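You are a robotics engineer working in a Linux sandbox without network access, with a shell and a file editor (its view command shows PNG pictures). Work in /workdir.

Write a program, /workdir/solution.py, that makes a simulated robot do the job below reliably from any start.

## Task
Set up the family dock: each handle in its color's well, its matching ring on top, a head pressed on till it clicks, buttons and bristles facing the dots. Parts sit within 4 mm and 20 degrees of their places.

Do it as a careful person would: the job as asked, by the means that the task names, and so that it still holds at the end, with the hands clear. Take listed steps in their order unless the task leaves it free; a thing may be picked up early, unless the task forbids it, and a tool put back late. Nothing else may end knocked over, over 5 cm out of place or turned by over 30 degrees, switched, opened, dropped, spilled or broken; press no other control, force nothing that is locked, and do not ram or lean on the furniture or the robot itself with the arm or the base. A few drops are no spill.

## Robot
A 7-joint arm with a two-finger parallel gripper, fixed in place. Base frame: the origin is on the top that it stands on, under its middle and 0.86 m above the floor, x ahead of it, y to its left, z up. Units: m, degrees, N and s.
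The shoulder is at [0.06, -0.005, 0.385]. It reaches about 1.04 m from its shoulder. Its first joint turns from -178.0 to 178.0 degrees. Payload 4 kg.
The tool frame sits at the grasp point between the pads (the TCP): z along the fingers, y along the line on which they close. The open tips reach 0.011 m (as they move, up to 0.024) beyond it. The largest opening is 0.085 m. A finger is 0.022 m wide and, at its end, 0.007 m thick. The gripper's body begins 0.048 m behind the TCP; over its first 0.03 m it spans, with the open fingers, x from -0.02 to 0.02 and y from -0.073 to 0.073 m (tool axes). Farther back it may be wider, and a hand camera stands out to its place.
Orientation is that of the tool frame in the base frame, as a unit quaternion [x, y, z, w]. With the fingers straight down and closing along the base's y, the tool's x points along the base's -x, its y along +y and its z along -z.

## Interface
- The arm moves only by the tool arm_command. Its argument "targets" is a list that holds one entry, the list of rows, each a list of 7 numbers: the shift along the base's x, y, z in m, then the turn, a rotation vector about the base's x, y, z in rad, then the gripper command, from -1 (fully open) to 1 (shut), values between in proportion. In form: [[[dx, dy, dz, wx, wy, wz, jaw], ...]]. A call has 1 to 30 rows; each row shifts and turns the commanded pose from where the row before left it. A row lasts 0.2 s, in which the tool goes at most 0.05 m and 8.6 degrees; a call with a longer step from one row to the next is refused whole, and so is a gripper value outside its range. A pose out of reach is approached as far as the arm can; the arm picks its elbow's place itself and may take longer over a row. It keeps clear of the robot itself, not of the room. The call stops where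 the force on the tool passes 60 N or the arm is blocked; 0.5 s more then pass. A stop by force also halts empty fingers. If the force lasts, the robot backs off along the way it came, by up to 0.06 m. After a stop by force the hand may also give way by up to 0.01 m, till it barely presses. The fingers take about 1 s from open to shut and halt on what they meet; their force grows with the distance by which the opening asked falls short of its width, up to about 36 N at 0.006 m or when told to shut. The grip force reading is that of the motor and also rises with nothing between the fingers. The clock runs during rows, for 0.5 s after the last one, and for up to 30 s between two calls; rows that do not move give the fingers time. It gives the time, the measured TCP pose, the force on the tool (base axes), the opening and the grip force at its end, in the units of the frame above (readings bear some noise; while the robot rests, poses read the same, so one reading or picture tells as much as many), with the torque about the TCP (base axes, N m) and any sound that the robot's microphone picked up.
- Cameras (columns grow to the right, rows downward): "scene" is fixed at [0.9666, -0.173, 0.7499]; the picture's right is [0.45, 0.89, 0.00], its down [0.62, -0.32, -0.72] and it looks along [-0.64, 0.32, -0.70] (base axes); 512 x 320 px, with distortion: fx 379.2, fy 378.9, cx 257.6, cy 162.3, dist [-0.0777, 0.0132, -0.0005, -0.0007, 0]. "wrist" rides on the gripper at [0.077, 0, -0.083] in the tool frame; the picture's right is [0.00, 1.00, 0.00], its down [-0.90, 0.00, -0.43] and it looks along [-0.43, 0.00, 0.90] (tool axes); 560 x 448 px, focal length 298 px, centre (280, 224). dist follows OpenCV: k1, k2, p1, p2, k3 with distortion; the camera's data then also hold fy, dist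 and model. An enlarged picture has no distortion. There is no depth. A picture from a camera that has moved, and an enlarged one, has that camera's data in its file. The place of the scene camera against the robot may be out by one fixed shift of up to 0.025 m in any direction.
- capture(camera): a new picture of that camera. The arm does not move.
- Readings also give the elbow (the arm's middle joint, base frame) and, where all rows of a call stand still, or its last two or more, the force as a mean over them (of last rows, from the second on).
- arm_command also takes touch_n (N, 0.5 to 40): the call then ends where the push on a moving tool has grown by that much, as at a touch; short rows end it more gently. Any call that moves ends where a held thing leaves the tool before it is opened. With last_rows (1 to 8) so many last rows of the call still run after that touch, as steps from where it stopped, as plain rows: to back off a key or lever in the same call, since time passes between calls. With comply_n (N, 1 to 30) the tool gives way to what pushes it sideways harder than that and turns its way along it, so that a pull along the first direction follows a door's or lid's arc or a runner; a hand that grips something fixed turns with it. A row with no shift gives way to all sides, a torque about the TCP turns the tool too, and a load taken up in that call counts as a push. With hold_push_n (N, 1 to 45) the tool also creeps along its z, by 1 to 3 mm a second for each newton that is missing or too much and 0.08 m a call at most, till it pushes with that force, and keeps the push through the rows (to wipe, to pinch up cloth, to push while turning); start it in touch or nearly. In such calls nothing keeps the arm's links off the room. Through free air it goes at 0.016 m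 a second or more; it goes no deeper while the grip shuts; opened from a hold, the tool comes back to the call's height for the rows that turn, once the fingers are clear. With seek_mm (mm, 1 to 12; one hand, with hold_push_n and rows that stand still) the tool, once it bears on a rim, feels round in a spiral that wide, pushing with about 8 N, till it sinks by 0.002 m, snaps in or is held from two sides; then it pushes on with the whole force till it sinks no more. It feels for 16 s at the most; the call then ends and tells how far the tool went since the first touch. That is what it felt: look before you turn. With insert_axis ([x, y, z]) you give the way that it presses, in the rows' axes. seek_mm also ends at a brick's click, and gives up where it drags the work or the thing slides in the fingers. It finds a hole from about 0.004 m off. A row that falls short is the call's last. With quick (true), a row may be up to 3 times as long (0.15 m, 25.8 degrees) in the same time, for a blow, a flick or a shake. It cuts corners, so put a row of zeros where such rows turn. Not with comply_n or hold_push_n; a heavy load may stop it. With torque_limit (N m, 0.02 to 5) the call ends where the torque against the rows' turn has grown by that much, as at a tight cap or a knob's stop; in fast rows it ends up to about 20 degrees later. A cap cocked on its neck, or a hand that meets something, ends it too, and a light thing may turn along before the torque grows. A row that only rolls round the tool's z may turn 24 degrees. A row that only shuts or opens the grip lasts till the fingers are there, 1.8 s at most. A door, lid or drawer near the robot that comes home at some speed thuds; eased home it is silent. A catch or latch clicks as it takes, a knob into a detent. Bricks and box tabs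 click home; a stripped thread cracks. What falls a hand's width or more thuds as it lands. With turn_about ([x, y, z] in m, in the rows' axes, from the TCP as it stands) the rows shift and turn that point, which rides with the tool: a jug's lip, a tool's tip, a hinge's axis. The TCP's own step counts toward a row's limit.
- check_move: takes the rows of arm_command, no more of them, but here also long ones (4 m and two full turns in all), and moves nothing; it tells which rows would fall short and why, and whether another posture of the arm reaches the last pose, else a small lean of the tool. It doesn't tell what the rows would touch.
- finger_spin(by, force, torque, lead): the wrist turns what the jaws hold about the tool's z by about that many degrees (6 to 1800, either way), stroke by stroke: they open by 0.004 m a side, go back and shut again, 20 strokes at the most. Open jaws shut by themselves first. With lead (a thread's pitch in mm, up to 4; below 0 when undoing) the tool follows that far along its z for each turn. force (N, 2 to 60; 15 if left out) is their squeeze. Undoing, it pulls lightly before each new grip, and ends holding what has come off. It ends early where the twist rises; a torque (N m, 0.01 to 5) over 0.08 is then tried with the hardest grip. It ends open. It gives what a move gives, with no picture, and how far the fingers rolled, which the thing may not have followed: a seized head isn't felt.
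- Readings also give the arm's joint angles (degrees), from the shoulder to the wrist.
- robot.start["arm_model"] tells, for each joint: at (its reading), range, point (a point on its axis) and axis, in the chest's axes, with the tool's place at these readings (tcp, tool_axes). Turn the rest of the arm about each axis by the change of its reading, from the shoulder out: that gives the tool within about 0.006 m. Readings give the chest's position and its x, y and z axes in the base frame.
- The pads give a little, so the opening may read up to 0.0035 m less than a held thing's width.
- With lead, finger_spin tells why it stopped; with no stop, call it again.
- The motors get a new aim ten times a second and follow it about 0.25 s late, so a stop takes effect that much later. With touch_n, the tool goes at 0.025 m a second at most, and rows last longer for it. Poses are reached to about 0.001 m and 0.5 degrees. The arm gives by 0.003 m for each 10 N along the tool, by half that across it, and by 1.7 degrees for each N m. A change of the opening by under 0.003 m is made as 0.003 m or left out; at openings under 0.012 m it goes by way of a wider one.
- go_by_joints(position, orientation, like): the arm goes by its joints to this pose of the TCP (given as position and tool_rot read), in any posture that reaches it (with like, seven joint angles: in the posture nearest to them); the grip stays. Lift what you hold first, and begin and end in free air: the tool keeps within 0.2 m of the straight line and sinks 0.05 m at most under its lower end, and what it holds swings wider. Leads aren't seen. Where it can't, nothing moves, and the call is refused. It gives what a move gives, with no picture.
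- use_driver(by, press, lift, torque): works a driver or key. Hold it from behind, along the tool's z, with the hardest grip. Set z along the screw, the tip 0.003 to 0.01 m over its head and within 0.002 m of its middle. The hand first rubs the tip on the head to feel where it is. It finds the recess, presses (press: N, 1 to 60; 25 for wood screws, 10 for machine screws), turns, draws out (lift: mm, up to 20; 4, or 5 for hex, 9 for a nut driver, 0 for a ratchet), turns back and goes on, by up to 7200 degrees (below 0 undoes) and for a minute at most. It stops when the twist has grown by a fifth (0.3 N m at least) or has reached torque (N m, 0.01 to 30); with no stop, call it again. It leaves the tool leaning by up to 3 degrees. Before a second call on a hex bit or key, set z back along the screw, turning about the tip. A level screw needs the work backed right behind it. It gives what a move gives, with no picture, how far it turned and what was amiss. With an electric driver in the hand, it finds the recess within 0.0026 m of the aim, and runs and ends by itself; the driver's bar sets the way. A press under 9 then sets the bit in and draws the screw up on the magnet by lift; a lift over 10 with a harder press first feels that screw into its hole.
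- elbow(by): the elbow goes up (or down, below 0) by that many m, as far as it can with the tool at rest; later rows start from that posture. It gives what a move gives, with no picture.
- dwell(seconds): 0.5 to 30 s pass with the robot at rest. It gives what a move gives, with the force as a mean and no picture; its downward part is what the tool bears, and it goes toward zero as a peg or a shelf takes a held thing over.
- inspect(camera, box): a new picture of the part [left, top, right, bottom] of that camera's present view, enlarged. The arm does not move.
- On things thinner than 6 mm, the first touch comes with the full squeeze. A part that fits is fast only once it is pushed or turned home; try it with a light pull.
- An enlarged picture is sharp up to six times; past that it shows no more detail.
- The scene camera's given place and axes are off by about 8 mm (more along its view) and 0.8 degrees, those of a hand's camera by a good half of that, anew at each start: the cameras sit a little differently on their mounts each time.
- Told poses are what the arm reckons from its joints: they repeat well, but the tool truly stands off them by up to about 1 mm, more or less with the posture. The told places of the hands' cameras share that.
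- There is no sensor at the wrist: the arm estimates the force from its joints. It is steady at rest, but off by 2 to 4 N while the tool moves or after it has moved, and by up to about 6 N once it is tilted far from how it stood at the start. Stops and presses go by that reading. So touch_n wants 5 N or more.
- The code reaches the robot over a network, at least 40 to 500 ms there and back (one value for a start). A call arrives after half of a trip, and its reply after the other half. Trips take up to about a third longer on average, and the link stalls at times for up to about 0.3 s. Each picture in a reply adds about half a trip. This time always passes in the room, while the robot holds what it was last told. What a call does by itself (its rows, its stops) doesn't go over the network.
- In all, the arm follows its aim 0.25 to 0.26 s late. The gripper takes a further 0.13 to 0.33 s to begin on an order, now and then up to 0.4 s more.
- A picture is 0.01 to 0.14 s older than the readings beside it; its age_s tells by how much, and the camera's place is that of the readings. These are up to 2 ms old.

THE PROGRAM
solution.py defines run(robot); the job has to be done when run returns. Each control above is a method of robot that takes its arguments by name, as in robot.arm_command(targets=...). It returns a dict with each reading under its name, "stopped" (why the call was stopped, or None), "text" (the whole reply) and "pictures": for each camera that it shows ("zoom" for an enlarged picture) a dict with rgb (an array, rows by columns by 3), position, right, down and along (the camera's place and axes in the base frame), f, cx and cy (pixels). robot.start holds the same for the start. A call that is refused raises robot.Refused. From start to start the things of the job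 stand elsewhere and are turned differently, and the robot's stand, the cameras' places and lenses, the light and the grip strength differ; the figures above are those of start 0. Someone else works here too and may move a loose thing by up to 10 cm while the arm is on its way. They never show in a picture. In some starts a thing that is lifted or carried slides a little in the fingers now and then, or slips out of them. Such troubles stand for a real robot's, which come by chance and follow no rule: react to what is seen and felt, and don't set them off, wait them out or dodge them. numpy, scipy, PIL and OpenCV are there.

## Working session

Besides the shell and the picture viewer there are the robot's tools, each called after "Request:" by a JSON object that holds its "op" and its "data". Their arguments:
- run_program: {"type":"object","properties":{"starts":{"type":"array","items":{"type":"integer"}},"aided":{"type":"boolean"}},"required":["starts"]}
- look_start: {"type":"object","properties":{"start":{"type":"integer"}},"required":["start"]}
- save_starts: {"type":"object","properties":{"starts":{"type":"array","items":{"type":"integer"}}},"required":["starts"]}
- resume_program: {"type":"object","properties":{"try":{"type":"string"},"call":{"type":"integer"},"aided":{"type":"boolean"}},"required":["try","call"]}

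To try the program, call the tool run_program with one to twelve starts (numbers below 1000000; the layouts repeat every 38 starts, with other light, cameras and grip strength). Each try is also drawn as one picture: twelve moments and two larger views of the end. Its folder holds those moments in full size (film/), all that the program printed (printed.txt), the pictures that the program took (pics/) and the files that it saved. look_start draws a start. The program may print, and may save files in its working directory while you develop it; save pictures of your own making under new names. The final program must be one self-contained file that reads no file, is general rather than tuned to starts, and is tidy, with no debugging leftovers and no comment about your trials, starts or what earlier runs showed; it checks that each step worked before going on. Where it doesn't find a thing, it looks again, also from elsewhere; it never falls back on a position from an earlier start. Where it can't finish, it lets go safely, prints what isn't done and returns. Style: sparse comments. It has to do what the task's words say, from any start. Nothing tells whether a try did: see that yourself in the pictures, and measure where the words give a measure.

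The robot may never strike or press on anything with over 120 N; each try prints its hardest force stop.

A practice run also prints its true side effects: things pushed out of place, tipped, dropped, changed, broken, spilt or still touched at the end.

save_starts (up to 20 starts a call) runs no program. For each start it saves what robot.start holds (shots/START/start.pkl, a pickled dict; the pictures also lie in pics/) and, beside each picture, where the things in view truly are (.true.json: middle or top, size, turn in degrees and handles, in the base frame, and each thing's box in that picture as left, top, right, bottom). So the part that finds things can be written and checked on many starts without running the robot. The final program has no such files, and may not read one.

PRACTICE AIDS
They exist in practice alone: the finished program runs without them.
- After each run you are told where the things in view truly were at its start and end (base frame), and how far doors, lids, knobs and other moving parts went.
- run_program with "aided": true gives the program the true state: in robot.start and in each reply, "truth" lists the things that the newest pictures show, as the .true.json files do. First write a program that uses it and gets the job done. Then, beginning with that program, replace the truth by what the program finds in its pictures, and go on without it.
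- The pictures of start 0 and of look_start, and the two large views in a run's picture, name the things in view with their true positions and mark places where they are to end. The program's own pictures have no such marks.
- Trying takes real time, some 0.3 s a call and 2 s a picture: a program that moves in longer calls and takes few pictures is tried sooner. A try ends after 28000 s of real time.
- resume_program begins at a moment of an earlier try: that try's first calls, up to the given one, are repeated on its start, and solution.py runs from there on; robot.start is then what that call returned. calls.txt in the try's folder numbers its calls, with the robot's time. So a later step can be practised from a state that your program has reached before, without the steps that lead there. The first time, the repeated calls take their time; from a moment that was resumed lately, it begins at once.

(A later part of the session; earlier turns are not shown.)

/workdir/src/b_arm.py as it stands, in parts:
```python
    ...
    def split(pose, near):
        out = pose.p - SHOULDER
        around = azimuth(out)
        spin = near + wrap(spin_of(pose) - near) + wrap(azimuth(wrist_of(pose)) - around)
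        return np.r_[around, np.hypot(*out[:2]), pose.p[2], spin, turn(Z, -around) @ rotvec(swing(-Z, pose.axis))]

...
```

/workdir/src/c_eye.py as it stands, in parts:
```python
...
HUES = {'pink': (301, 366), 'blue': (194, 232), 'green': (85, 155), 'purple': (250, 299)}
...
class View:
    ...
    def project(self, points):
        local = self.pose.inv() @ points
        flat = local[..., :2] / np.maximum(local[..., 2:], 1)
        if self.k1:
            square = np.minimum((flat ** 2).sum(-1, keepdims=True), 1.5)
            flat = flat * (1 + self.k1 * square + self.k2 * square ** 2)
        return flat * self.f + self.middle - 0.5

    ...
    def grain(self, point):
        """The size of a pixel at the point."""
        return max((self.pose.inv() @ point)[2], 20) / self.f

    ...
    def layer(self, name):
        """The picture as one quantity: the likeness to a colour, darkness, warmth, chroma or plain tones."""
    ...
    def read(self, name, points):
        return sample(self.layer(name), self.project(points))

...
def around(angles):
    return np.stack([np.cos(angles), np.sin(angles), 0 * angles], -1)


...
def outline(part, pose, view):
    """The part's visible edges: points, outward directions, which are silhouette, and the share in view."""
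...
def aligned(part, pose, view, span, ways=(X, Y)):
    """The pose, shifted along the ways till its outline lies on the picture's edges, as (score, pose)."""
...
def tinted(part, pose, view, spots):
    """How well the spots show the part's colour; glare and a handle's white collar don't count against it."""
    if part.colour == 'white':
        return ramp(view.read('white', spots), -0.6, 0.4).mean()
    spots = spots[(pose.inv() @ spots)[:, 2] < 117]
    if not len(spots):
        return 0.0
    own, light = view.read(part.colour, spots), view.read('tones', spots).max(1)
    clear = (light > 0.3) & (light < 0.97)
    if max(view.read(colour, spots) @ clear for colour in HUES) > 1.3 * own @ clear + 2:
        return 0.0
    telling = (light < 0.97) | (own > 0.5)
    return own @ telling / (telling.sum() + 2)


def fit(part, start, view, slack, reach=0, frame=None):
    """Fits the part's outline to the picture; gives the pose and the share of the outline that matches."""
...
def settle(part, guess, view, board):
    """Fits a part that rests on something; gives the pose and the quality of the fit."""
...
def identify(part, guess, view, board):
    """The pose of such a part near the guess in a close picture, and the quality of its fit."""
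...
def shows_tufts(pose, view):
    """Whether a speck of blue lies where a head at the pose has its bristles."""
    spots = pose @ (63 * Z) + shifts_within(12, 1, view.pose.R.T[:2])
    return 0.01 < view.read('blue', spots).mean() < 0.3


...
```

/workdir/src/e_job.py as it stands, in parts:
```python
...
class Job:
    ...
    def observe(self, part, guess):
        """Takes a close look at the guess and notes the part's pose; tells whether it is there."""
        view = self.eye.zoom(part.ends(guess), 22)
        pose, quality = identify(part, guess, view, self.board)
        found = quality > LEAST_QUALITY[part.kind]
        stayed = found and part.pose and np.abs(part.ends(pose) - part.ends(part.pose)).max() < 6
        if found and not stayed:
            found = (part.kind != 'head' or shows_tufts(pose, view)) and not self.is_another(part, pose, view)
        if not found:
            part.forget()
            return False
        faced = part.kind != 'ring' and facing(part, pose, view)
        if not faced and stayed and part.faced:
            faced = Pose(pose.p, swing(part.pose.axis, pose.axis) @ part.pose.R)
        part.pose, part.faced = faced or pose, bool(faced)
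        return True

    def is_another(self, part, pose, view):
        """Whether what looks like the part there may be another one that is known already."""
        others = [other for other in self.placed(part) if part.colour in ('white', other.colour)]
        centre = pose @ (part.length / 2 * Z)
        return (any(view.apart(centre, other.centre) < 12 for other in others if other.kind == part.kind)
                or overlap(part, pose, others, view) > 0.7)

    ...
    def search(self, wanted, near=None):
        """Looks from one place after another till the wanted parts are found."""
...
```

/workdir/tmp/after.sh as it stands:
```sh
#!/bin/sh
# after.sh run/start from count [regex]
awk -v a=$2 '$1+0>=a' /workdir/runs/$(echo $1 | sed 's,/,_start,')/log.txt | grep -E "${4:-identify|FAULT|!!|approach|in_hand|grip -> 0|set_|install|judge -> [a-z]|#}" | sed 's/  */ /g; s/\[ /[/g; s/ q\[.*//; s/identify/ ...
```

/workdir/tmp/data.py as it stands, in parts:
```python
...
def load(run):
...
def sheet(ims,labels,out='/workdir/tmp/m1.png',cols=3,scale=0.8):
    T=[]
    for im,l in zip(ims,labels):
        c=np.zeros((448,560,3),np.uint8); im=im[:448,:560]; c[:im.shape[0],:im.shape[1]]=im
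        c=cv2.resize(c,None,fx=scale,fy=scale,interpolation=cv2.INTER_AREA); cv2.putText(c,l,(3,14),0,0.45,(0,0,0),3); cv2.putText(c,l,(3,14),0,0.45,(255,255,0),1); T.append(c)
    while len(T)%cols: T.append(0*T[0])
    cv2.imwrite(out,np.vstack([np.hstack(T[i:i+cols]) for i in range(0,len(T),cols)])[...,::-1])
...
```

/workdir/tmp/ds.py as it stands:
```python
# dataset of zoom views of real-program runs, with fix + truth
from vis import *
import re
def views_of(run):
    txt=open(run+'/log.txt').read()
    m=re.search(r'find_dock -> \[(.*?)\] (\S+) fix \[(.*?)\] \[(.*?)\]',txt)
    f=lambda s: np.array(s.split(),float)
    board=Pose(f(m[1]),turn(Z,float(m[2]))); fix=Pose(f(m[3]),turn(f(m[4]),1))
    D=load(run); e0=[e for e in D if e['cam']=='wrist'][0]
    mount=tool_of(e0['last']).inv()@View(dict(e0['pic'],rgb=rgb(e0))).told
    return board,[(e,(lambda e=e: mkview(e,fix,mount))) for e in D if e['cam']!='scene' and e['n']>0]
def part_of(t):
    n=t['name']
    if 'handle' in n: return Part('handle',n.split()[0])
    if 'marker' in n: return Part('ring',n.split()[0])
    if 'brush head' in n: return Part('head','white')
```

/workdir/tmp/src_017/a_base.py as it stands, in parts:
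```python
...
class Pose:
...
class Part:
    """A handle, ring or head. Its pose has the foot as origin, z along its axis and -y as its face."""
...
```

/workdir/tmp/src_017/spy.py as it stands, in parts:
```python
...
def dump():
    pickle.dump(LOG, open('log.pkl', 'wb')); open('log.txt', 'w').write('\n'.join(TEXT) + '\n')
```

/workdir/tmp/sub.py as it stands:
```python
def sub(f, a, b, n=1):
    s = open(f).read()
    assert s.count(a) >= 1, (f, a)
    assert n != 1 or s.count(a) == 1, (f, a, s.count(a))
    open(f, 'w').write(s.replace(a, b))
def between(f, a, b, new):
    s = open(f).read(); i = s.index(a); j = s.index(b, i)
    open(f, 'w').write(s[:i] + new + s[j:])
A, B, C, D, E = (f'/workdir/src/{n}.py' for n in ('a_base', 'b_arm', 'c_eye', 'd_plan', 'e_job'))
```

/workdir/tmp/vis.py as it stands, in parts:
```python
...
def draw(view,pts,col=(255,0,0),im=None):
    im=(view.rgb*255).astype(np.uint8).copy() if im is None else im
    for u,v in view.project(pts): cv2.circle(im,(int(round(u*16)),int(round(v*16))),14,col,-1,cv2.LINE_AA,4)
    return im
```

```bash
cd /workdir; tmp/after.sh 020/63 230 70; cat tmp/vis.py tmp/data.py
```

```text
232 grip -> 0 w15.2
236 in_hand white head q0.81 d[0.1 -0.1 0.8] a0.1/0 c[28. 40.4 248.1] t0 y-7  d[-0.8 -2.1 1.1] t0 y0
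248 # None snap [-3.5, -0.7, 18.0]
253 install white head 1
256 id white head q0.98 c[169.7 -66.7 49.5] t0 y-0  d[-0.8 -1. 0.7] t0 y-0
256 approach -> cost 11 yaw -60 lean 8 open 30.0 at [3.6 0. -6.8]
259 grip -> 0 w15.2
262 # stopped in row 11: the held thing left the tool; the commanded pose is now the measured on thud [-0.3, 0.8, 0.1]
262 !! Trouble the arm did not arrive (stopped in row 11: the held thing left the tool; the commanded pose is now the me
263 grip -> 0 w0.0
276 id white head q1.00 c[234.5 -66.3 49.5] t0 y-0  d[-0.6 -1.4 0.7] t0 y-0
277 id white head q1.00 c[125.9 -59.7 23.8] t84 y23  d[-0.1 0. -2.7] t85 y25
278 id white head q0.40 c[128.9 -60.4 14.3] t80 y-146  d[-3.1 0.8 6.8] t85 y25
279 id white head q0.00 none
284 id white head q0.45 c[-90.5 6.1 67.5] t0 y120  d[117.4 31.3 118.7] t1 y-5
285 id white head q0.46 c[-46.6 -18.6 19.2] t97 y150  d[172.4 -41.1 1.9] t85 y25
286 id white head q0.46 c[-73.8 18.7 19.9] t90 y129  d[100.7 18.7 166.2] t1 y-5
291 id white head q1.00 c[126.3 -58.9 22.1] t87 y24  d[-0.5 -0.8 -0.9] t85 y25
292 id white head q1.00 c[125.9 -59.2 23.8] t84 y23  d[-0. -0.5 -2.6] t85 y25
293 id white head q0.46 c[-20.2 65. 37.6] t91 y-101  d[47.1 -27.6 148.5] t1 y-5
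297 id white head q1.00 c[125.1 -59.1 23.9] t84 y22  d[0.7 -0.5 -2.8] t85 y25
298 id white head q0.80 c[121. -59.1 29.5] t75 y16  d[4.8 -0.5 -8.4] t85 y25
299 id white head q0.36 c[-389.1 -37.4 14.4] t80 y15  d[416.1 74.8 171.8] t1 y-5
303 id white head q1.00 c[126.8 -58.9 23.9] t84 y23  d[-0.9 -0.7 -2.7] t85 y25
303 install white head 0
306 id white head q1.00 c[234.6 -66.7 49.5] t0 y-0  d[-0.8 -1. 0.7] t0 y-0
306 approach -> cost 0 yaw -88 lean 0 open 30.0 at [0. 0. -7.]
309 grip -> 0 w16.0
313 in_hand white head q0.92 d[-0.2 -0. 1.3] a0.1/0 c[-84.6 39.8 247.5] t0 y-0  d[-0.5 -1.3 1.7] t0 y-2
323 # None snap [-2.1, -0.3, 14.0]
328 set_aside white head
332 id white head q1.00 c[126.2 -59.1 23.8] t84 y25  d[-0.1 -0.4 -2.6] t85 y25
332 approach -> cost 8 yaw 113 lean 35 open 24.0 at [-5.7 0. 21.2]
336 grip -> 0 w9.5
337 set_down
341 in_hand white head q0.96 d[-0.6 -0.2 1.7] a0.2/0 c[59. -160.5 81.8] t0 y-14  d[-0.7 -1. 1.3] t1 y-10
347 id white head q0.66 c[62. -156. 37.5] t0 y-14  d[-1.7 -4.6 0.7] t0 y-10
347 set_aside white head
351 id white head q1.00 c[60.8 -159.1 37.5] t0 y-14  d[-0.5 -1.5 0.7] t0 y-10
351 approach -> cost 0 yaw -102 lean 0 open 30.0 at [0. 0. -7.]
354 grip -> 0 w16.0
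355 set_down
358 in_hand white head q0.83 d[0. -0.1 0.7] a0.0/0 c[60.6 -160.7 82. ] t0 y-0  d[-0.3 -1.9 1.1] t0 y1
364 id white head q1.00 c[60.8 -160.2 37.5] t0 y0  d[-0.5 -1.3 0.7] t0 y2
364 set_aside white head
367 id white head q1.00 c[60.7 -160.4 37.5] t0 y0  d[-0.4 -1.2 0.7] t0 y2
367 approach -> cost 0 yaw -86 lean 0 open 30.0 at [0. -0. -7.]
370 grip -> 0 w16.0
371 set_down
374 in_hand white head q0.88 d[0.1 -0.1 1.2] a0.0/0 c[60.1 -160.5 82.7] t0 y0  d[-0.8 -2.1 1.5] t0 y-2
380 id white head q1.00 c[60.3 -160.4 37.5] t0 y-0  d[-1. -1.2 0.7] t0 y-3
380 set_aside white head
383 id white head q1.00 c[60.4 -160.1 37.5] t0 y-0  d[-1.1 -1.4 0.7] t0 y-3
383 approach -> cost 0 yaw -90 lean 0 open 30.0 at [0. 0. -7.]
386 grip -> 0 w16.0
387 set_down
390 in_hand white head q0.84 d[0.1 -0. 1. ] a0.0/0 c[60.1 -159.7 82.6] t0 y-0  d[-0.8 -1.9 1.6] t0 y-3
396 id white head q1.00 c[60.9 -160.1 37.5] t0 y-0  d[-0.6 -1.5 0.7] t0 y-2
396 set_aside white head
399 id white head q1.00 c[60.7 -160.2 37.5] t0 y-0  d[-0.4 -1.3 0.7] t0 y-2
399 approach -> cost 0 yaw -90 lean 0 open 30.0 at [0. 0. -7.]
402 grip -> 0 w16.0
403 set_down
406 in_hand white head q0.81 d[-0. -0.1 0.4] a0.1/0 c[60.3 -160.3 83.2] t0 y0  d[-1. -1.3 0.9] t0 y-2
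412 id white head q1.00 c[60.2 -160. 37.5] t0 y0  d[-0.9 -1.5 0.7] t0 y-2
412 set_aside white head
415 id white head q1.00 c[60. -160.2 37.5] t0 y0  d[-0.7 -1.4 0.7] t0 y-2
415 approach -> cost 0 yaw -90 lean 0 open 30.0 at [0. 0. -7.]
418 grip -> 0 w16.0
419 set_down
import sys,json,time,pickle,glob
sys.path.insert(0,'/workdir/tmp')
from data import *
import os
for n in ('a_base','b_arm','c_eye','d_plan'):
    exec(compile(open(f'/workdir/src/{n}.py').read(),n,'exec'))
np.set_printoptions(suppress=True,precision=2,linewidth=200)
I=Pose([0,0,0])
def true_board(things):
    p=[t for t in things if 'handle' in t['name']][0]; R=turn(Z,p['yaw'])
    HP=dict(zip(HUES,[(-170,-45),(-170,50),(-235,50),(-235,-45)]))
    return Pose(np.array([*p['centre'][:2],0])*1e3-R@[*HP[p['name'].split()[0]],0],R)
def tool_of(rep): return Pose(1e3*np.array(rep['position']),Rotation.from_quat(rep['tool_rot']).as_matrix())
def mkview(e,fix,mount):
    return View(dict(e['pic'],rgb=rgb(e)),fix,mount,e['last']['gripper_width']*1e3)
def draw(view,pts,col=(255,0,0),im=None):
    im=(view.rgb*255).astype(np.uint8).copy() if im is None else im
    for u,v in view.project(pts): cv2.circle(im,(int(round(u*16)),int(round(v*16))),14,col,-1,cv2.LINE_AA,4)
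    return im
import pickle,glob,numpy as np,cv2,os
def load(run):
    L=pickle.load(open(run+'/log.pkl','rb'))
    files=sorted(glob.glob(run+'/pics/*.png'),key=lambda f:(int(os.path.basename(f).split('_')[0]),f))
    out=[];k=0;last=None
    for n,name,tag,kw,d in L:
        if 'position' in d: last=d
        for cam in sorted(d['pics']):
            assert files[k].endswith(cam+'.png'),(files[k],cam)
            out.append(dict(n=n,tag=tag,cam=cam,src=kw.get('camera',cam),file=files[k],pic=d['pics'][cam],last=last,truth=d.get('truth',[]))); k+=1
    return out
def rgb(e): return cv2.imread(e['file'])[...,::-1].copy()
def sheet(ims,labels,out='/workdir/tmp/m1.png',cols=3,scale=0.8):
    T=[]
    for im,l in zip(ims,labels):
        c=np.zeros((448,560,3),np.uint8); im=im[:448,:560]; c[:im.shape[0],:im.shape[1]]=im
        c=cv2.resize(c,None,fx=scale,fy=scale,interpolation=cv2.INTER_AREA); cv2.putText(c,l,(3,14),0,0.45,(0,0,0),3); cv2.putText(c,l,(3,14),0,0.45,(255,255,0),1); T.append(c)
    while len(T)%cols: T.append(0*T[0])
    cv2.imwrite(out,np.vstack([np.hstack(T[i:i+cols]) for i in range(0,len(T),cols)])[...,::-1])
if __name__=='__main__':
    import sys
    D=load(sys.argv[1]); ns=sys.argv[4:]
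    E=[e for e in D if str(e['n']) in ns or any(not s.isdigit() and s in e['tag'] for s in ns)]
    sheet([rgb(e) for e in E],[f"{e['n']} {e['tag']}" for e in E],cols=int(sys.argv[2]),scale=float(sys.argv[3]))
```

```bash
cd /workdir; grep -h -E "identify white head" runs/0{17,18,19,20}_start*/log.txt | sed 's/  */ /g; s/\[ /[/g' | python3 -c "
import sys,re
rows=[]
for l in sys.stdin:
    m=re.search(r'q([\d.]+) c\[(.*?)\] t(\d+).*true d\[(.*?)\]',l)
    if not m: continue
    d=max(abs(float(x)) for x in m[4].split()); rows.append((float(m[1]),d,l.strip()))
import numpy as np
good=[r for r in rows if r[1]<5]; bad=[r for r in rows if r[1]>=5]
print(len(good),len(bad))
print('good low'); [print(r[2][:120]) for r in sorted(good)[:14]]
print('bad high'); [print(r[2][:120]) for r in sorted(bad,reverse=True)[:40]]
"
```

```text
415 251
good low
347 identify white head q0.66 c[62. -156. 37.5] t0 y-14 | true d[-1.7 -4.6 0.7] t0 y-10
160 identify white head q0.80 c[170. -65.6 49.5] t0 y0 | true d[0.2 -3.2 1.1] t0 y-0
145 identify white head q0.80 c[170.5 78.5 49.5] t0 y-0 | true d[0.7 -3.3 1.1] t0 y-0
154 identify white head q0.80 c[170.5 78.5 49.5] t0 y-0 | true d[0.7 -3.3 1.1] t0 y-0
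604 identify white head q0.83 c[-2.1 -96.9 17.1] t75 y-152 | true d[1.6 1.4 0.4] t76 y-172
127 identify white head q0.86 c[169.2 -65.6 49.5] t0 y-0 | true d[0.7 -2.6 -0.6] t0 y-0
814 identify white head q0.87 c[47. 49.6 81.5] t0 y-0 | true d[1.1 -1.5 0.4] t0 y47
421 identify white head q0.88 c[60.6 -159.8 37.5] t0 y-0 | true d[0.3 -1.3 0.4] t0 y9
576 identify white head q0.88 c[111.5 52.4 81.5] t0 y0 | true d[1.9 -1.9 -0.6] t0 y44
298 identify white head q0.90 c[59.8 -159.3 37.5] t0 y22 | true d[1. -1.1 -0.6] t0 y21
210 identify white head q0.90 c[234.9 -66.3 49.5] t0 y-0 | true d[0.3 -1.6 0.6] t0 y-0
430 identify white head q0.91 c[60.3 -159.8 37.5] t0 y-0 | true d[0.6 -1.2 0.4] t0 y9
128 identify white head q0.91 c[169.8 77.9 49.5] t0 y2 | true d[0. -1.5 0.4] t0 y-0
608 identify white head q0.91 c[111.7 52.5 81.5] t0 y0 | true d[1.8 -2. -0.6] t0 y44
bad high
123 identify white head q1.00 c[234.4 79.2 49.5] t0 y-60 | true d[1.2 -7.9 -0.3] t0 y-1
122 identify white head q1.00 c[234.5 79.2 49.5] t0 y-60 | true d[1.2 -7.9 -0.3] t0 y-1
133 identify white head q1.00 c[168.9 79.4 49.5] t0 y0 | true d[1.7 -7. -0.3] t0 y-1
121 identify white head q1.00 c[169.2 79.2 49.5] t0 y0 | true d[1.4 -6.8 -0.3] t0 y-1
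119 identify white head q1.00 c[169.1 79. 49.5] t0 y0 | true d[1.5 -6.7 -0.3] t0 y-1
117 identify white head q1.00 c[169.2 78.9 49.5] t0 y0 | true d[1.4 -6.6 -0.3] t0 y-1
145 identify white head q1.00 c[234.7 77.4 49.5] t0 y-0 | true d[1. -6.2 -0.3] t0 y-1
118 identify white head q1.00 c[169.6 -65.2 49.5] t0 y0 | true d[-0.7 -6. -0.3] t0 y-1
33 identify white head q1.00 c[234.7 76.8 49.5] t0 y-0 | true d[1.8 -5.8 -0.3] t0 y-1
34 identify white head q1.00 c[235. -67.1 49.5] t0 y0 | true d[-0.3 -5.4 -0.3] t0 y-1
120 identify white head q0.99 c[169.6 -65.2 49.5] t0 y-90 | true d[-0.8 -6. -0.3] t0 y-1
144 identify white head q0.99 c[235. -66.6 49.5] t0 y-0 | true d[-1.1 -5.7 -0.3] t0 y-1
620 identify white head q0.96 c[114. 55. 86.6] t1 y0 | true d[-0.6 -4.6 -5.7] t0 y44
136 identify white head q0.95 c[168.3 -63.7 49.5] t0 y-123 | true d[0.5 -7.5 -0.3] t0 y-1
801 identify white head q0.95 c[114.2 55.1 86.8] t0 y0 | true d[-0.8 -4.7 -5.9] t0 y44
134 identify white head q0.93 c[168.4 -63.7 49.5] t0 y-0 | true d[0.5 -7.5 -0.3] t0 y-1
132 identify white head q0.93 c[168.4 -63.8 49.5] t0 y0 | true d[0.5 -7.4 -0.3] t0 y-1
33 identify white head q0.81 c[149.5 -32. 96.4] t26 y-90 | true d[20.6 -35.4 -47.4] t0 y-0
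730 identify white head q0.80 c[108.4 84.2 59.5] t0 y-0 | true d[5. -33.8 21.4] t0 y44
298 identify white head q0.80 c[121. -59.1 29.5] t75 y16 | true d[4.8 -0.5 -8.4] t85 y25
33 identify white head q0.78 c[226.5 -3. 66.4] t30 y-90 | true d[8.5 -64.6 -16.3] t0 y-0
32 identify white head q0.76 c[213.3 0.6 80.4] t30 y-90 | true d[21.6 -68.5 -30.3] t0 y-0
33 identify white head q0.75 c[244.8 21. 58.1] t32 y-89 | true d[-9.9 56. -7.6] t0 y0
32 identify white head q0.74 c[200.2 14. 80.4] t30 y-59 | true d[-31. 62.6 -30.3] t0 y0
32 identify white head q0.73 c[170.2 -1.6 109.4] t30 y-101 | true d[-0.2 -67.3 -59.4] t0 y-0
557 identify white head q0.69 c[129.2 42.2 59.5] t0 y-0 | true d[-15.7 8.2 21.4] t0 y44
733 identify white head q0.68 c[119.6 68.3 49.5] t0 y0 | true d[-6.1 -17.9 31.4] t0 y44
765 identify white head q0.67 c[112. 89.5 59.5] t0 y-0 | true d[1.4 -39. 21.4] t0 y44
784 identify white head q0.64 c[-396.3 12.8 8.1] t90 y174 | true d[313.6 25.5 176.8] t0 y8
700 identify white head q0.64 c[-154.1 -65.8 74.3] t50 y-83 | true d[71.4 104.2 110.6] t0 y8
288 identify white head q0.63 c[-38. -16. 8.4] t89 y83 | true d[208.2 -52. 40.5] t0 y-0
641 identify white head q0.63 c[-154.2 -65.7 74.2] t50 y-90 | true d[71.6 104.1 110.6] t0 y8
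267 identify white head q0.62 c[-101.3 -15.3 66.8] t28 y30 | true d[271.5 -52.7 -17.9] t0 y-0
35 identify white head q0.62 c[-50.2 -81.9 67.5] t0 y-0 | true d[219.8 10.5 -18.3] t0 y-1
676 identify white head q0.62 c[108.7 107.3 49.5] t0 y-0 | true d[4.7 -56.8 31.4] t0 y44
816 identify white head q0.62 c[5.1 -4.8 41.1] t85 y-82 | true d[42.9 52.8 40.8] t0 y47
602 identify white head q0.61 c[-396.2 13.2 8.2] t90 y174 | true d[313.6 25.1 176.6] t0 y8
764 identify white head q0.61 c[112.5 106. 49.5] t0 y-0 | true d[0.9 -55.6 31.4] t0 y44
686 identify white head q0.60 c[-20. 60.2 52.5] t89 y-101 | true d[-6.7 -22.1 132.4] t0 y7
43 identify white head q0.58 c[-126.2 -110.5 59.5] t0 y0 | true d[296.1 44.4 -8.8] t0 y0grep: runs/019_start*/log.txt: No such file or directory
```

```bash
cd /workdir; grep -l -E "identify white head q1.00 c\[234.4 +79.2" runs/0*/log.txt; ls runs | tr '\n' ' ' | cut -c1-3000; tmp/after.sh 020/61 30 60
```

```text
runs/017_start48/log.txt
002_start1 004_start0 005_start0 006_start0 007_start0 008_start0 009_start0 010_start13 010_start21 010_start23 010_start24 010_start25 010_start27 010_start3 010_start33 010_start35 010_start36 010_start7 010_start8 011_start0 012_start12 012_start2 013_start0 013_start12 013_start15 013_start22 013_start26 013_start29 013_start31 013_start9 014_start0 014_start3 015_start0 015_start12 015_start22 015_start9 016_start1 016_start12 016_start29 016_start33 016_start4 016_start8 017_start41 017_start43 017_start46 017_start48 017_start51 017_start54 018_start11 018_start14 018_start17 018_start18 018_start19 018_start20 018_start28 018_start30 018_start32 018_start34 018_start37 018_start6 019_start32 020_start32 020_start40 020_start45 020_start59 020_start61 020_start62 020_start63 020_start65 020_start73 020_start74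 020_start81 020_start86 
30 id green ring q0.95 c[294.9 -52.8 4. ] t0 y-0  d[0. -0.5 -0.2] t180 y-172
31 id purple ring q0.92 c[-93.9 -85.7 16. ] t0 y-0  d[-0.1 -0.8 -0.2] t0 y86
32 id white head q1.00 c[235. -65.8 49.5] t0 y0  d[-0.1 -1.5 0.3] t0 y0
33 id white head q1.00 c[235.2 78.3 49.5] t0 y-0  d[-0.4 -1.6 0.3] t0 y0
34 id white head q1.00 c[170. -65.8 49.5] t0 y0  d[-0. -1.6 0.3] t0 y0
35 id white head q0.48 c[-195.5 -56.5 58.1] t55 y79  d[365.5 -10.9 -8.3] t0 y0
36 id white head q0.57 c[-65. 48.8 89.7] t92 y97  d[234.8 27.9 -39.9] t0 y0
36 set_aside white head
39 id white head q0.42 c[-259.2 22.7 8.6] t89 y103  d[429.1 54. 41.2] t0 y0
39 !! Trouble the white head is no longer where it was
44 id white head q1.00 c[170.1 77.9 49.5] t0 y0  d[-0.3 -1.3 0.3] t0 y0
44 install blue handle 1
47 id blue handle q0.94 c[-170. 49.4 84. ] t0 y-2  d[-0.1 -0. -0.2] t0 y0
47 approach -> cost 1 yaw -47 lean 0 open 40.0 at [0. 0. 41.1]
50 grip -> 0 w24.0
54 in_hand blue handle q0.90 d[-0.6 0.3 -0.1] a0.4/0 c[-28.1 39.8 161.7] t0 y-0  d[-0. -0.3 -0.9] t0 y2
62 install green handle 2
65 id green handle q0.91 c[-235. 49.6 84. ] t0 y-0  d[0. 0.2 -0.2] t0 y0
65 approach -> cost 4 yaw -47 lean 0 open 40.0 at [-0. -0. 41.1]
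68 grip -> 0 w24.0
72 in_hand green handle q0.92 d[-1. -0.3 -0.2] a0.6/1 c[28.1 39.7 160.4] t1 y0  d[-0.1 0.1 -0.6] t0 y2
80 install purple handle 3
83 id purple handle q0.95 c[-234.7 -45.9 84. ] t0 y0  d[-0.2 0.2 -0.2] t0 y0
83 approach -> cost 8 yaw -47 lean 0 open 40.0 at [-0. 0. 41.1]
86 grip -> 0 w24.0
90 in_hand purple handle q0.94 d[-0.7 0.3 -0. ] a0.5/1 c[83.7 40.1 160.8] t0 y0  d[-0.7 0.4 -1.1] t0 y2
98 install pink handle 0
101 id pink handle q0.94 c[-169.9 -45.8 84. ] t0 y0  d[-0.1 0.2 -0.2] t0 y0
101 approach -> cost 4 yaw -47 lean 0 open 40.0 at [-0. -0. 41.1]
104 grip -> 0 w24.0
108 in_hand pink handle q0.88 d[-1.1 -0.7 -0.2] a0.7/1 c[-83.9 40.3 160.5] t1 y0  d[-0.2 0.3 -0.7] t0 y2
116 install pink ring 0
119 id pink ring q1.00 c[-39.2 119.8 4. ] t0 y-0  d[0.1 -0.1 -0.2] t180 y25
119 approach -> cost 20 yaw 90 lean 0 open 32.0 at [6. 0. 21.5]
122 grip -> 0 w20.8
126 in_hand pink ring q0.94 d[-0.2 -0. 0.3] a0.1/0 c[-84.2 40.1 214.7] t0 y-135  d[0. -0.4 0.1] t180 y-113
134 install blue ring 1
137 id blue ring q0.74 c[-193.9 -100.6 7.9] t22 y179  d[-0.2 4.1 7.9] t0 y-40
137 !! Trouble the hand cannot get at the blue ring
146 id blue ring q0.98 c[-194. -96.4 16. ] t0 y0  d[-0.1 -0.2 -0.2] t0 y-40
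146 install green ring 2
149 id green ring q0.95 c[295.1 -52.7 4. ] t0 y0  d[-0.2 -0.4 -0.2] t180 y-172
149 approach -> cost 8 yaw -0 lean 8 open 32.0 at [0. 0. 23.5]
152 grip -> 0 w22.0
156 in_hand green ring q0.92 d[-0.2 -0.1 -0. ] a0.3/0 c[27.6 40. 214.7] t1 y-45  d[0.2 0.7 0.1] t180 y143
164 install purple ring 3
167 id purple ring q0.93 c[-93.5 -86. 16. ] t0 y-0  d[-0.4 -0.4 -0.2] t0 y86
167 approach -> cost 2 yaw 45 lean 0 open 32.0 at [0. 0. 22.5]
170 grip -> 0 w22.4
174 in_hand purple ring q0.92 d[-0.2 -0. 0.1] a0.1/0 c[84.3 39.7 215. ] t0 y-90  d[-0.3 -0. -0.2] t0 y-4
182 install blue ring 1
185 id blue ring q0.78 c[-193.9 -100.5 7.8] t21 y180  d[-0.3 4. 8. ] t0 y-40
185 !! Trouble the hand cannot get at the blue ring
194 id blue ring q0.98 c[-193.9 -96.3 16. ] t0 y0  d[-0.3 -0.2 -0.2] t0 y-40
194 install blue ring 1
198 id blue ring q0.78 c[-193.9 -100.6 7.8] t21 y180  d[-0.2 4.1 8. ] t0 y-40
198 !! Trouble the hand cannot get at the blue ring
207 id blue ring q0.98 c[-193.9 -96.2 16. ] t0 y0  d[-0.3 -0.4 -0.2] t0 y-40
207 install blue ring 1
211 id blue ring q0.78 c[-193.8 -100.6 7.8] t21 y180  d[-0.3 4. 8. ] t0 y-40
```

```bash
cd /workdir/tmp; cat > t30.py <<'EOF'
from ds import *
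for r,n,col in (('020_start61',137,'blue'),('020_start61',185,'blue'),('020_start61',146,'blue')):
    B,V=views_of('/workdir/runs/'+r); e,mk=[x for x in V if x[0]['n']==n][0]; v=mk()
    t=[t for t in e['truth'] if col+' marker' in t['name']][0]; c=np.array(t['centre'])*1e3; p=part_of(t)
    pose,q=settle(p,Pose(c-4*Z,B.R),v,B)
    pts,ac,rim,sh=outline(p,pose,v); fine=max(.5,1.5*v.grain(c)); sp=pts[rim]-2*fine*ac[rim]
    print(r,n,'q',q,pose@(4*Z)-c,'tint',tinted(p,pose,v,sp),{k:round(float(v.read(k,sp).mean()),2) for k in HUES})
    top=c+[0,0,4]+8.5*around(np.arange(6.)); rg=v.read('tones',top); print(rg.round(2).tolist(),cv2.cvtColor(rg[None],cv2.COLOR_RGB2HSV)[0,:,0].round())
    al=aligned(p,Pose(c-4*Z,B.R),v,6); print(al[0],al[1].p+4*Z-c)
    po,q=fit(p,Pose(c-4*Z,B.R),v,np.r_[6,6,8,.5,.5,.5]); print('direct',q,po@(4*Z)-c)
    if n==137:
        im=draw(v,outline(p,Pose(c-4*Z,B.R),v)[0]); sheet([rgb(e),im,np.dstack([v.layer('blue')*255]*3).astype(np.uint8)],['','','blue'],cols=3,scale=0.8)
EOF
python3 t30.py
```

```text
020_start61 137 q 0.4644393415909021 [0.23 0.52 0.2 ] tint 0.2996441141764323 {'pink': 0.03, 'blue': 0.21, 'green': 0.0, 'purple': 0.07}
[[0.8299999833106995, 0.9599999785423279, 1.0], [0.8399999737739563, 0.9599999785423279, 1.0], [0.8999999761581421, 1.0, 1.0], [0.949999988079071, 1.0, 1.0], [0.949999988079071, 1.0, 1.0], [0.8999999761581421, 1.0, 1.0]] [192. 193. 183. 180. 180. 181.]
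0.6140191 [0.3  0.37 0.  ]
direct 0.47227823935908625 [ 0.23  0.38 -0.12]
020_start61 185 q 0.7131975623019055 [0.31 0.55 0.2 ] tint 0.4606431463490362 {'pink': 0.04, 'blue': 0.39, 'green': 0.0, 'purple': 0.07}
[[0.7799999713897705, 0.9100000262260437, 1.0], [0.7699999809265137, 0.8999999761581421, 1.0], [0.8299999833106995, 0.9300000071525574, 1.0], [0.8899999856948853, 0.9700000286102295, 1.0], [0.8899999856948853, 0.9700000286102295, 1.0], [0.8500000238418579, 0.949999988079071, 1.0]] [205. 207. 205. 196. 193. 199.]
0.67655706 [0.3  0.37 0.  ]
direct 0.7140604847772923 [ 0.3   0.38 -0.22]
020_start61 146 q 0.9813450953374332 [0.24 0.26 0.2 ] tint 0.9650252685546875 {'pink': 0.0, 'blue': 0.98, 'green': 0.0, 'purple': 0.0}
[[0.3199999928474426, 0.6600000262260437, 0.9900000095367432], [0.3100000023841858, 0.6100000143051147, 0.9599999785423279], [0.3100000023841858, 0.6299999952316284, 0.9700000286102295], [0.36000001430511475, 0.7099999785423279, 1.0], [0.36000001430511475, 0.7300000190734863, 1.0], [0.3400000035762787, 0.699999988079071, 1.0]] [210. 212. 211. 208. 206. 207.]
0.90779895 [0.3  0.37 0.  ]
direct 0.981081681277084 [0.24 0.16 0.42]
```

View /workdir/tmp/m1.png

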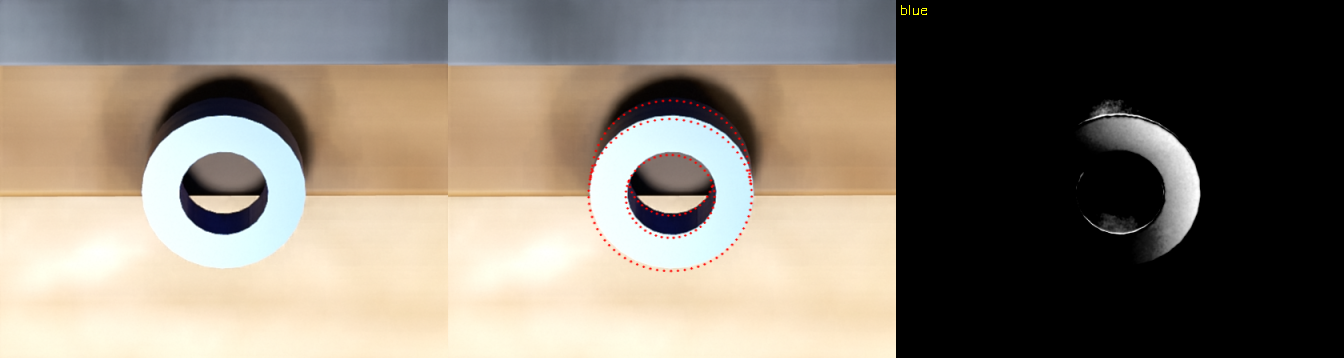

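```bash
cd /workdir; cp -r src tmp/src_020; python3 - <<'EOF'
exec(open('/workdir/tmp/sub.py').read())
sub(C,'''"""How well the spots show the part's colour; glare and a handle's white collar don't count against it."""''',
 '''"""How well the spots show the part's colour; glare, deep shade and a handle's collar don't count against it."""''')
sub(C,'''    telling = (light < 0.97) | (own > 0.5)
    return own @ telling / (telling.sum() + 2)''','''    telling = ((light > 0.2) & (light < 0.97)) | (own > 0.5)
    return (own @ telling + 1) / (telling.sum() + 2)''')
sub(E,'''            found = (part.kind != 'head' or shows_tufts(pose, view)) and not self.is_another(part, pose, view)
''','''            sure = part.kind != 'head' or quality > (0.65 if shows_tufts(pose, view) else 0.9)
            found = sure and not self.is_another(part, pose, view)
''')
EOF
cd tmp; python3 t30.py | grep -E "^020|direct"; (python3 t25.py 020_start61 020_start32 020_start40 018_start20 018_start30 018_start32 > o1.txt &  python3 t25.py 020_start45 020_start59 020_start62 020_start65 020_start73 020_start86 > o2.txt; wait); cat o1.txt o2.txt; cat t23.py
```

```text
020_start61 137 q 0.8126640255012336 [0.23 0.52 0.2 ] tint 0.5243189675467355 {'pink': 0.03, 'blue': 0.21, 'green': 0.0, 'purple': 0.07}
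direct 0.8170789469048633 [ 0.23  0.38 -0.12]
020_start61 185 q 0.9676245544537528 [0.31 0.55 0.2 ] tint 0.7314570196743669 {'pink': 0.04, 'blue': 0.39, 'green': 0.0, 'purple': 0.07}
direct 0.9692608449166658 [ 0.3   0.38 -0.22]
020_start61 146 q 0.9813450953374332 [0.24 0.26 0.2 ] tint 0.9730252685546875 {'pink': 0.0, 'blue': 0.98, 'green': 0.0, 'purple': 0.0}
direct 0.981081681277084 [0.24 0.16 0.42]
020_start61 .97 .97 .95 .92 .98 .00(72:d99) .00(90:d99) .99 .81[w0.63 137] .98 .95 .93 .97[w0.66 185] .98 .97[w0.71 198] .98 .96[w0.68 211] .98 .96[w0.65 224] .98 .96[w0.64 237] .98 .77(250:d9)[w0.56 250] .98 .80[w0.50 263] .98 .96[w0.65 276] .98 .96[w0.65 289] .98 .95[w0.67 302] .98 .95[w0.63 315]
020_start32 .99(28:d3) .98(29:d3) .84 .96 .96 .99(35:d3) .89 .96 .92 .97 .98 .98 .95 .95
020_start40 .99 .84 .77 .83 .84 .00(47:d99) .99 .92 .86 .91
018_start20 .97 .96 .97 .88 .85 .95 .94 .92 .00(75:d99) .97 .92 .99 .91 .98 .99
018_start30 .98 .96 .93 .57(31:d1) .97 .96 .90 .98 .99 .98 .93 .89 .98 .86
018_start32 .99(28:d4) .98(29:d3) .86(30:d5) .96(31:d4) .99(34:d4) .90 .97 .90(144:d4) .98 .96 .96 .98 .97 .99 .95 .98(216:d3) .99(231:d4) .96 .99(242:d3) .99 .99 .93[w0.38 258] .98 .99(281:d4) .99 .98 .92 .99 .95 .99 .99(337:d4) .96 .99 .91 .99 .95 .98 .99(393:d4) .92(397:d3) .98(412:d3) .92 .99 .99 .68(455:d4) .98 .99 .98 .98(483:d3)
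020_start45 .99 .95 .96 .78 .98 .50(93:d43) .99 .99 .96 .97
020_start59 .99[w0.79 28] .96 .96 .53(31:d2) .99 .98 .89 .88 .95 .92
020_start62 .98 .97 .90 .95 .98 .71 .99 .99
020_start65 .98 .98 .89 .96 .97 .99 .94 .99 .88
020_start73 .96 .97 .94 .95 .99 .93 .90 .87
020_start86 .95 .97 .95 .97 .97 .94 .00(65:d99) .00(83:d99) .10(101:d4) .94 .99 .99 .96 .90 .99
# identify regression from perturbed guesses, and in-hand
from ds import *
import sys
np.set_printoptions(suppress=True,precision=1)
rng=np.random.default_rng(0)
for r in sys.argv[1:]:
    B,V=views_of('/workdir/runs/'+r); res=collections.defaultdict(list)
    for e,mk in V:
        if e['cam']!='zoom' or not e['tag'].startswith(('search','install','set_aside')): continue
        v=mk(); T=[t for t in e['truth'] if part_of(t)]
        if not T: continue
        t=min(T,key=lambda t:np.linalg.norm(v.project(np.array(t['centre'])*1e3)-v.size/2)); c=np.array(t['centre'])*1e3
        if np.linalg.norm(v.project(c)-v.size/2)>45 or t['tilt'] not in (0,180) or c[2]>90: continue
        p=part_of(t); g=Pose(c-p.length/2*Z+np.r_[rng.uniform(-8,8,2),0],B.R)
        t0=time.time(); pose,q=identify(p,g,v,B)
        d=np.linalg.norm(pose@(p.length/2*Z)-c) if pose else 99
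        res[p.kind].append(f"{q:.2f}"[1:]+(f'({e["n"]}:d{d:.0f})' if d>3 or q<.65 else '')+('' if p.kind!='head' or shows_tufts(pose,v) else 'n'))
    for k,x in res.items(): print(r,k,*x)
```

```bash
cd /workdir/tmp; cat > t31.py <<'EOF'
from ds import *
import sys
ims=[];labs=[]
for a in sys.argv[1:]:
    r,n=a.split(':'); r=r.replace('/','_start'); n=int(n)
    B,V=views_of('/workdir/runs/'+r); e,mk=[x for x in V if x[0]['n']==n][0]; v=mk()
    T=[t for t in e['truth'] if 'marker' in t['name']]
    t=min(T,key=lambda t:np.linalg.norm(v.project(np.array(t['centre'])*1e3)-v.size/2)); c=np.array(t['centre'])*1e3; p=part_of(t)
    pose,q=identify(p,Pose(c-4*Z,B.R),v,B)
    p2,q2=settle(p,Pose(c-4*Z,B.R),v,B)
    pts,ac,rim,sh=outline(p,p2,v); fine=max(.5,1.5*v.grain(c)); sp=pts[rim]-2*fine*ac[rim]
    light=v.read('tones',sp).max(1)
    print(a,p,'tilt',t['tilt'],'q %.2f'%q,pose@(4*Z)-c,'flat %.2f'%q2,p2@(4*Z)-c,'tint',{k:round(float(tinted(Part('ring',k),p2,v,sp)),2) for k in HUES},'dark %.2f glare %.2f'%((light<.2).mean(),(light>.97).mean()))
    ims.append(draw(v,outline(p,pose,v)[0][::3])); labs.append(a+' '+str(p))
sheet(ims,labs,cols=3,scale=0.7)
EOF
python3 t31.py 020/59:28 020/59:31 018/30:31 020/61:250 020/61:263 020/62:143 2>&1 | tail -8
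```

```text
018/30:31 purple ring tilt 0 q 0.57 [-0.17  0.94  0.7 ] flat 0.57 [-0.17  0.94  0.7 ] tint {'pink': 0.0, 'blue': 0.0, 'green': 0.0, 'purple': 0.59} dark 0.10 glare 0.00
020/61:250 blue ring tilt 0 q 0.77 [ 0.03 -4.   -8.  ] flat 0.66 [0.14 0.6  0.2 ] tint {'pink': 0.2, 'blue': 0.43, 'green': 0.05, 'purple': 0.36} dark 0.22 glare 0.62
020/61:263 blue ring tilt 0 q 0.80 [0.22 0.41 0.2 ] flat 0.80 [0.22 0.41 0.2 ] tint {'pink': 0.2, 'blue': 0.51, 'green': 0.06, 'purple': 0.32} dark 0.25 glare 0.62
Traceback (most recent call last):
  File "/workdir/tmp/t31.py", line 6, in <module>
    B,V=views_of('/workdir/runs/'+r); e,mk=[x for x in V if x[0]['n']==n][0]; v=mk()
                                           ~~~~~~~~~~~~~~~~~~~~~~~~~~~~~~^^^
IndexError: list index out of range
```

```bash
cd /workdir/tmp; python3 t31.py 020/59:28 020/59:31 018/30:31 020/61:250 020/61:263 020/61:137 2>&1 | tail -8
```

```text
020/59:28 pink ring tilt 0 q 1.00 [ 0.13 -0.49  1.72] flat 0.84 [ 0.46 -0.51  0.  ] tint {'pink': 0.99, 'blue': 0.0, 'green': 0.0, 'purple': 0.0} dark 0.00 glare 0.75
020/59:31 purple ring tilt 90 q 0.53 [-0.14 -1.5   1.23] flat 0.14 [-1.88  4.52 -6.  ] tint {'pink': 0.0, 'blue': 0.0, 'green': 0.0, 'purple': 0.53} dark 0.20 glare 0.00
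018/30:31 purple ring tilt 0 q 0.57 [-0.17  0.94  0.7 ] flat 0.57 [-0.17  0.94  0.7 ] tint {'pink': 0.0, 'blue': 0.0, 'green': 0.0, 'purple': 0.59} dark 0.10 glare 0.00
020/61:250 blue ring tilt 0 q 0.77 [ 0.03 -4.   -8.  ] flat 0.66 [0.14 0.6  0.2 ] tint {'pink': 0.2, 'blue': 0.43, 'green': 0.05, 'purple': 0.36} dark 0.22 glare 0.62
020/61:263 blue ring tilt 0 q 0.80 [0.22 0.41 0.2 ] flat 0.80 [0.22 0.41 0.2 ] tint {'pink': 0.2, 'blue': 0.51, 'green': 0.06, 'purple': 0.32} dark 0.25 glare 0.62
020/61:137 blue ring tilt 0 q 0.81 [0.23 0.52 0.2 ] flat 0.81 [0.23 0.52 0.2 ] tint {'pink': 0.23, 'blue': 0.52, 'green': 0.06, 'purple': 0.4} dark 0.26 glare 0.62
```

View /workdir/tmp/m1.png

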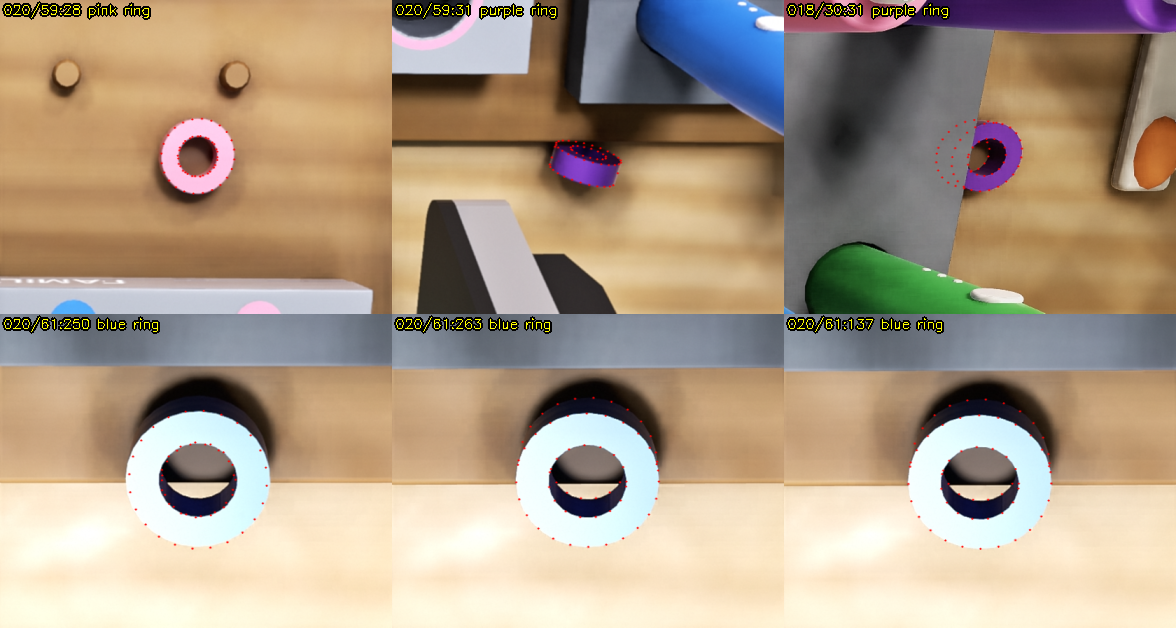

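```bash
cd /workdir/tmp; cat > t32.py <<'EOF'
from ds import *
import sys
out=[]
for r in sys.argv[2:]:
    try: B,V=views_of(r)
    except Exception as e: continue
    for e,mk in V:
        if e['cam']!='zoom' or not e['tag'].startswith(('search','install','set_aside','measure','check')): continue
        T=[t for t in e['truth'] if 'marker' in t['name'] and t['tilt'] in (0,1,179,180)]
        if not T: continue
        v=mk()
        t=min(T,key=lambda t:np.linalg.norm(v.project(np.array(t['centre'])*1e3)-v.size/2)); c=np.array(t['centre'])*1e3
        if np.linalg.norm(v.project(c)-v.size/2)>60: continue
        p=part_of(t); pose=aligned(p,Pose(c-4*Z,B.R),v,4)[1]
        pose,q=fit(p,pose,v,np.r_[2,2,1,.5,.5,.5])
        pts,ac,rim,sh=outline(p,pose,v); fine=max(.5,1.5*v.grain(c)); sp=pts[rim]-2*fine*ac[rim]
        if len(sp)<8: continue
        out.append((r.split('/')[-1],e['n'],e['tag'],p.colour,q,v.read('tones',sp).max(1),{k:v.read(k,sp) for k in HUES}))
pickle.dump(out,open(sys.argv[1],'wb'))
EOF
(python3 t32.py r1.pkl /workdir/runs/020_* /workdir/runs/016_* & python3 t32.py r2.pkl /workdir/runs/018_* /workdir/runs/017_*; wait)
cat > t33.py <<'EOF'
import pickle,numpy as np
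D=pickle.load(open('r1.pkl','rb'))+pickle.load(open('r2.pkl','rb')); print(len(D))
def old(light,S,k):
    own=S[k]; clear=(light>.3)&(light<.97)
    if max(s@clear for s in S.values())>1.3*own@clear+2: return 0
    tel=(light<.97)|(own>.5); return own@tel/(tel.sum()+2)
def v1(light,S,k):
    own=S[k]; clear=(light>.3)&(light<.97)
    if max(s@clear for s in S.values())>1.3*own@clear+2: return 0
    tel=clear|(own>.5); return (own@tel+1)/(tel.sum()+2)
def mk(w):
  def v2(light,S,k):
    own=S[k]; clear=(light>.3)&(light<.97); tr=np.where(clear,1,w*(light>.3))
    if max(s@tr for s in S.values())>1.3*own@tr+2: return 0
    tel=clear|(own>.5); return (own@tel+1)/(tel.sum()+2)
  return v2
for name,f in (('old',old),('v1',v1),('v2 .1',mk(.1)),('v2 .3',mk(.3)),('v2 1',mk(1))):
    R=[(f(l,S,c),max((f(l,S,k),k) for k in S if k!=c),r,n,tag,c) for r,n,tag,c,q,l,S in D]
    print(name,'right<.5:',[(f'{x[0]:.2f}',x[2][-10:],x[3],x[5]) for x in sorted(R)[:8] if x[0]<.5])
    print('   wrong>.25:',[(f'{x[1][0]:.2f}',x[1][1],x[2][-10:],x[3],x[5]) for x in sorted(R,key=lambda x:-x[1][0])[:8] if x[1][0]>.25])
EOF
python3 t33.py
```

```text
827
old right<.5: [('0.00', '16_start33', 104, 'green'), ('0.00', '17_start46', 368, 'pink'), ('0.00', '17_start51', 143, 'purple'), ('0.00', '17_start46', 235, 'pink'), ('0.00', '17_start51', 83, 'purple'), ('0.00', '20_start61', 90, 'pink'), ('0.00', '18_start19', 65, 'purple'), ('0.00', '20_start63', 64, 'purple')]
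   wrong>.25: [('0.98', 'pink', '20_start40', 47, 'blue'), ('0.98', 'green', '20_start61', 72, 'pink'), ('0.98', 'blue', '20_start86', 65, 'pink'), ('0.98', 'purple', '016_start8', 101, 'green'), ('0.98', 'green', '18_start37', 82, 'purple'), ('0.98', 'blue', '17_start51', 65, 'purple'), ('0.98', 'blue', '17_start48', 65, 'pink'), ('0.98', 'green', '20_start74', 84, 'pink')]
v1 right<.5: [('0.00', '17_start46', 368, 'pink'), ('0.00', '17_start51', 143, 'purple'), ('0.00', '17_start51', 83, 'purple'), ('0.00', '20_start61', 90, 'pink'), ('0.00', '18_start19', 65, 'purple'), ('0.00', '20_start63', 64, 'purple'), ('0.00', '18_start19', 47, 'purple'), ('0.00', '17_start43', 83, 'pink')]
   wrong>.25: [('0.99', 'pink', '20_start40', 47, 'blue'), ('0.99', 'green', '20_start61', 72, 'pink'), ('0.99', 'blue', '20_start86', 65, 'pink'), ('0.99', 'purple', '016_start8', 101, 'green'), ('0.99', 'green', '18_start37', 82, 'purple'), ('0.99', 'blue', '17_start51', 65, 'purple'), ('0.99', 'blue', '17_start48', 65, 'pink'), ('0.99', 'green', '20_start74', 84, 'pink')]
v2 .1 right<.5: [('0.00', '17_start46', 368, 'pink'), ('0.00', '17_start51', 143, 'purple'), ('0.00', '17_start51', 83, 'purple'), ('0.00', '20_start61', 90, 'pink'), ('0.00', '18_start19', 65, 'purple'), ('0.00', '20_start63', 64, 'purple'), ('0.00', '18_start19', 47, 'purple'), ('0.00', '17_start43', 83, 'pink')]
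   wrong>.25: [('0.99', 'pink', '20_start40', 47, 'blue'), ('0.99', 'green', '20_start61', 72, 'pink'), ('0.99', 'blue', '20_start86', 65, 'pink'), ('0.99', 'purple', '016_start8', 101, 'green'), ('0.99', 'green', '18_start37', 82, 'purple'), ('0.99', 'blue', '17_start51', 65, 'purple'), ('0.99', 'blue', '17_start48', 65, 'pink'), ('0.99', 'green', '20_start74', 84, 'pink')]
v2 .3 right<.5: [('0.00', '17_start46', 368, 'pink'), ('0.00', '17_start51', 143, 'purple'), ('0.00', '17_start51', 83, 'purple'), ('0.00', '20_start61', 90, 'pink'), ('0.00', '18_start19', 65, 'purple'), ('0.00', '20_start63', 64, 'purple'), ('0.00', '18_start19', 47, 'purple'), ('0.00', '17_start43', 83, 'pink')]
   wrong>.25: [('0.99', 'pink', '20_start40', 47, 'blue'), ('0.99', 'green', '20_start61', 72, 'pink'), ('0.99', 'blue', '20_start86', 65, 'pink'), ('0.99', 'purple', '016_start8', 101, 'green'), ('0.99', 'green', '18_start37', 82, 'purple'), ('0.99', 'blue', '17_start51', 65, 'purple'), ('0.99', 'blue', '17_start48', 65, 'pink'), ('0.99', 'green', '20_start74', 84, 'pink')]
v2 1 right<.5: [('0.00', '17_start46', 368, 'pink'), ('0.00', '17_start51', 143, 'purple'), ('0.00', '17_start51', 83, 'purple'), ('0.00', '20_start61', 90, 'pink'), ('0.00', '18_start19', 65, 'purple'), ('0.00', '20_start63', 64, 'purple'), ('0.00', '18_start19', 47, 'purple'), ('0.00', '17_start43', 83, 'pink')]
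   wrong>.25: [('0.99', 'pink', '20_start40', 47, 'blue'), ('0.99', 'green', '20_start61', 72, 'pink'), ('0.99', 'blue', '20_start86', 65, 'pink'), ('0.99', 'purple', '016_start8', 101, 'green'), ('0.99', 'green', '18_start37', 82, 'purple'), ('0.99', 'blue', '17_start51', 65, 'purple'), ('0.99', 'blue', '17_start48', 65, 'pink'), ('0.99', 'green', '20_start74', 84, 'pink')]
```

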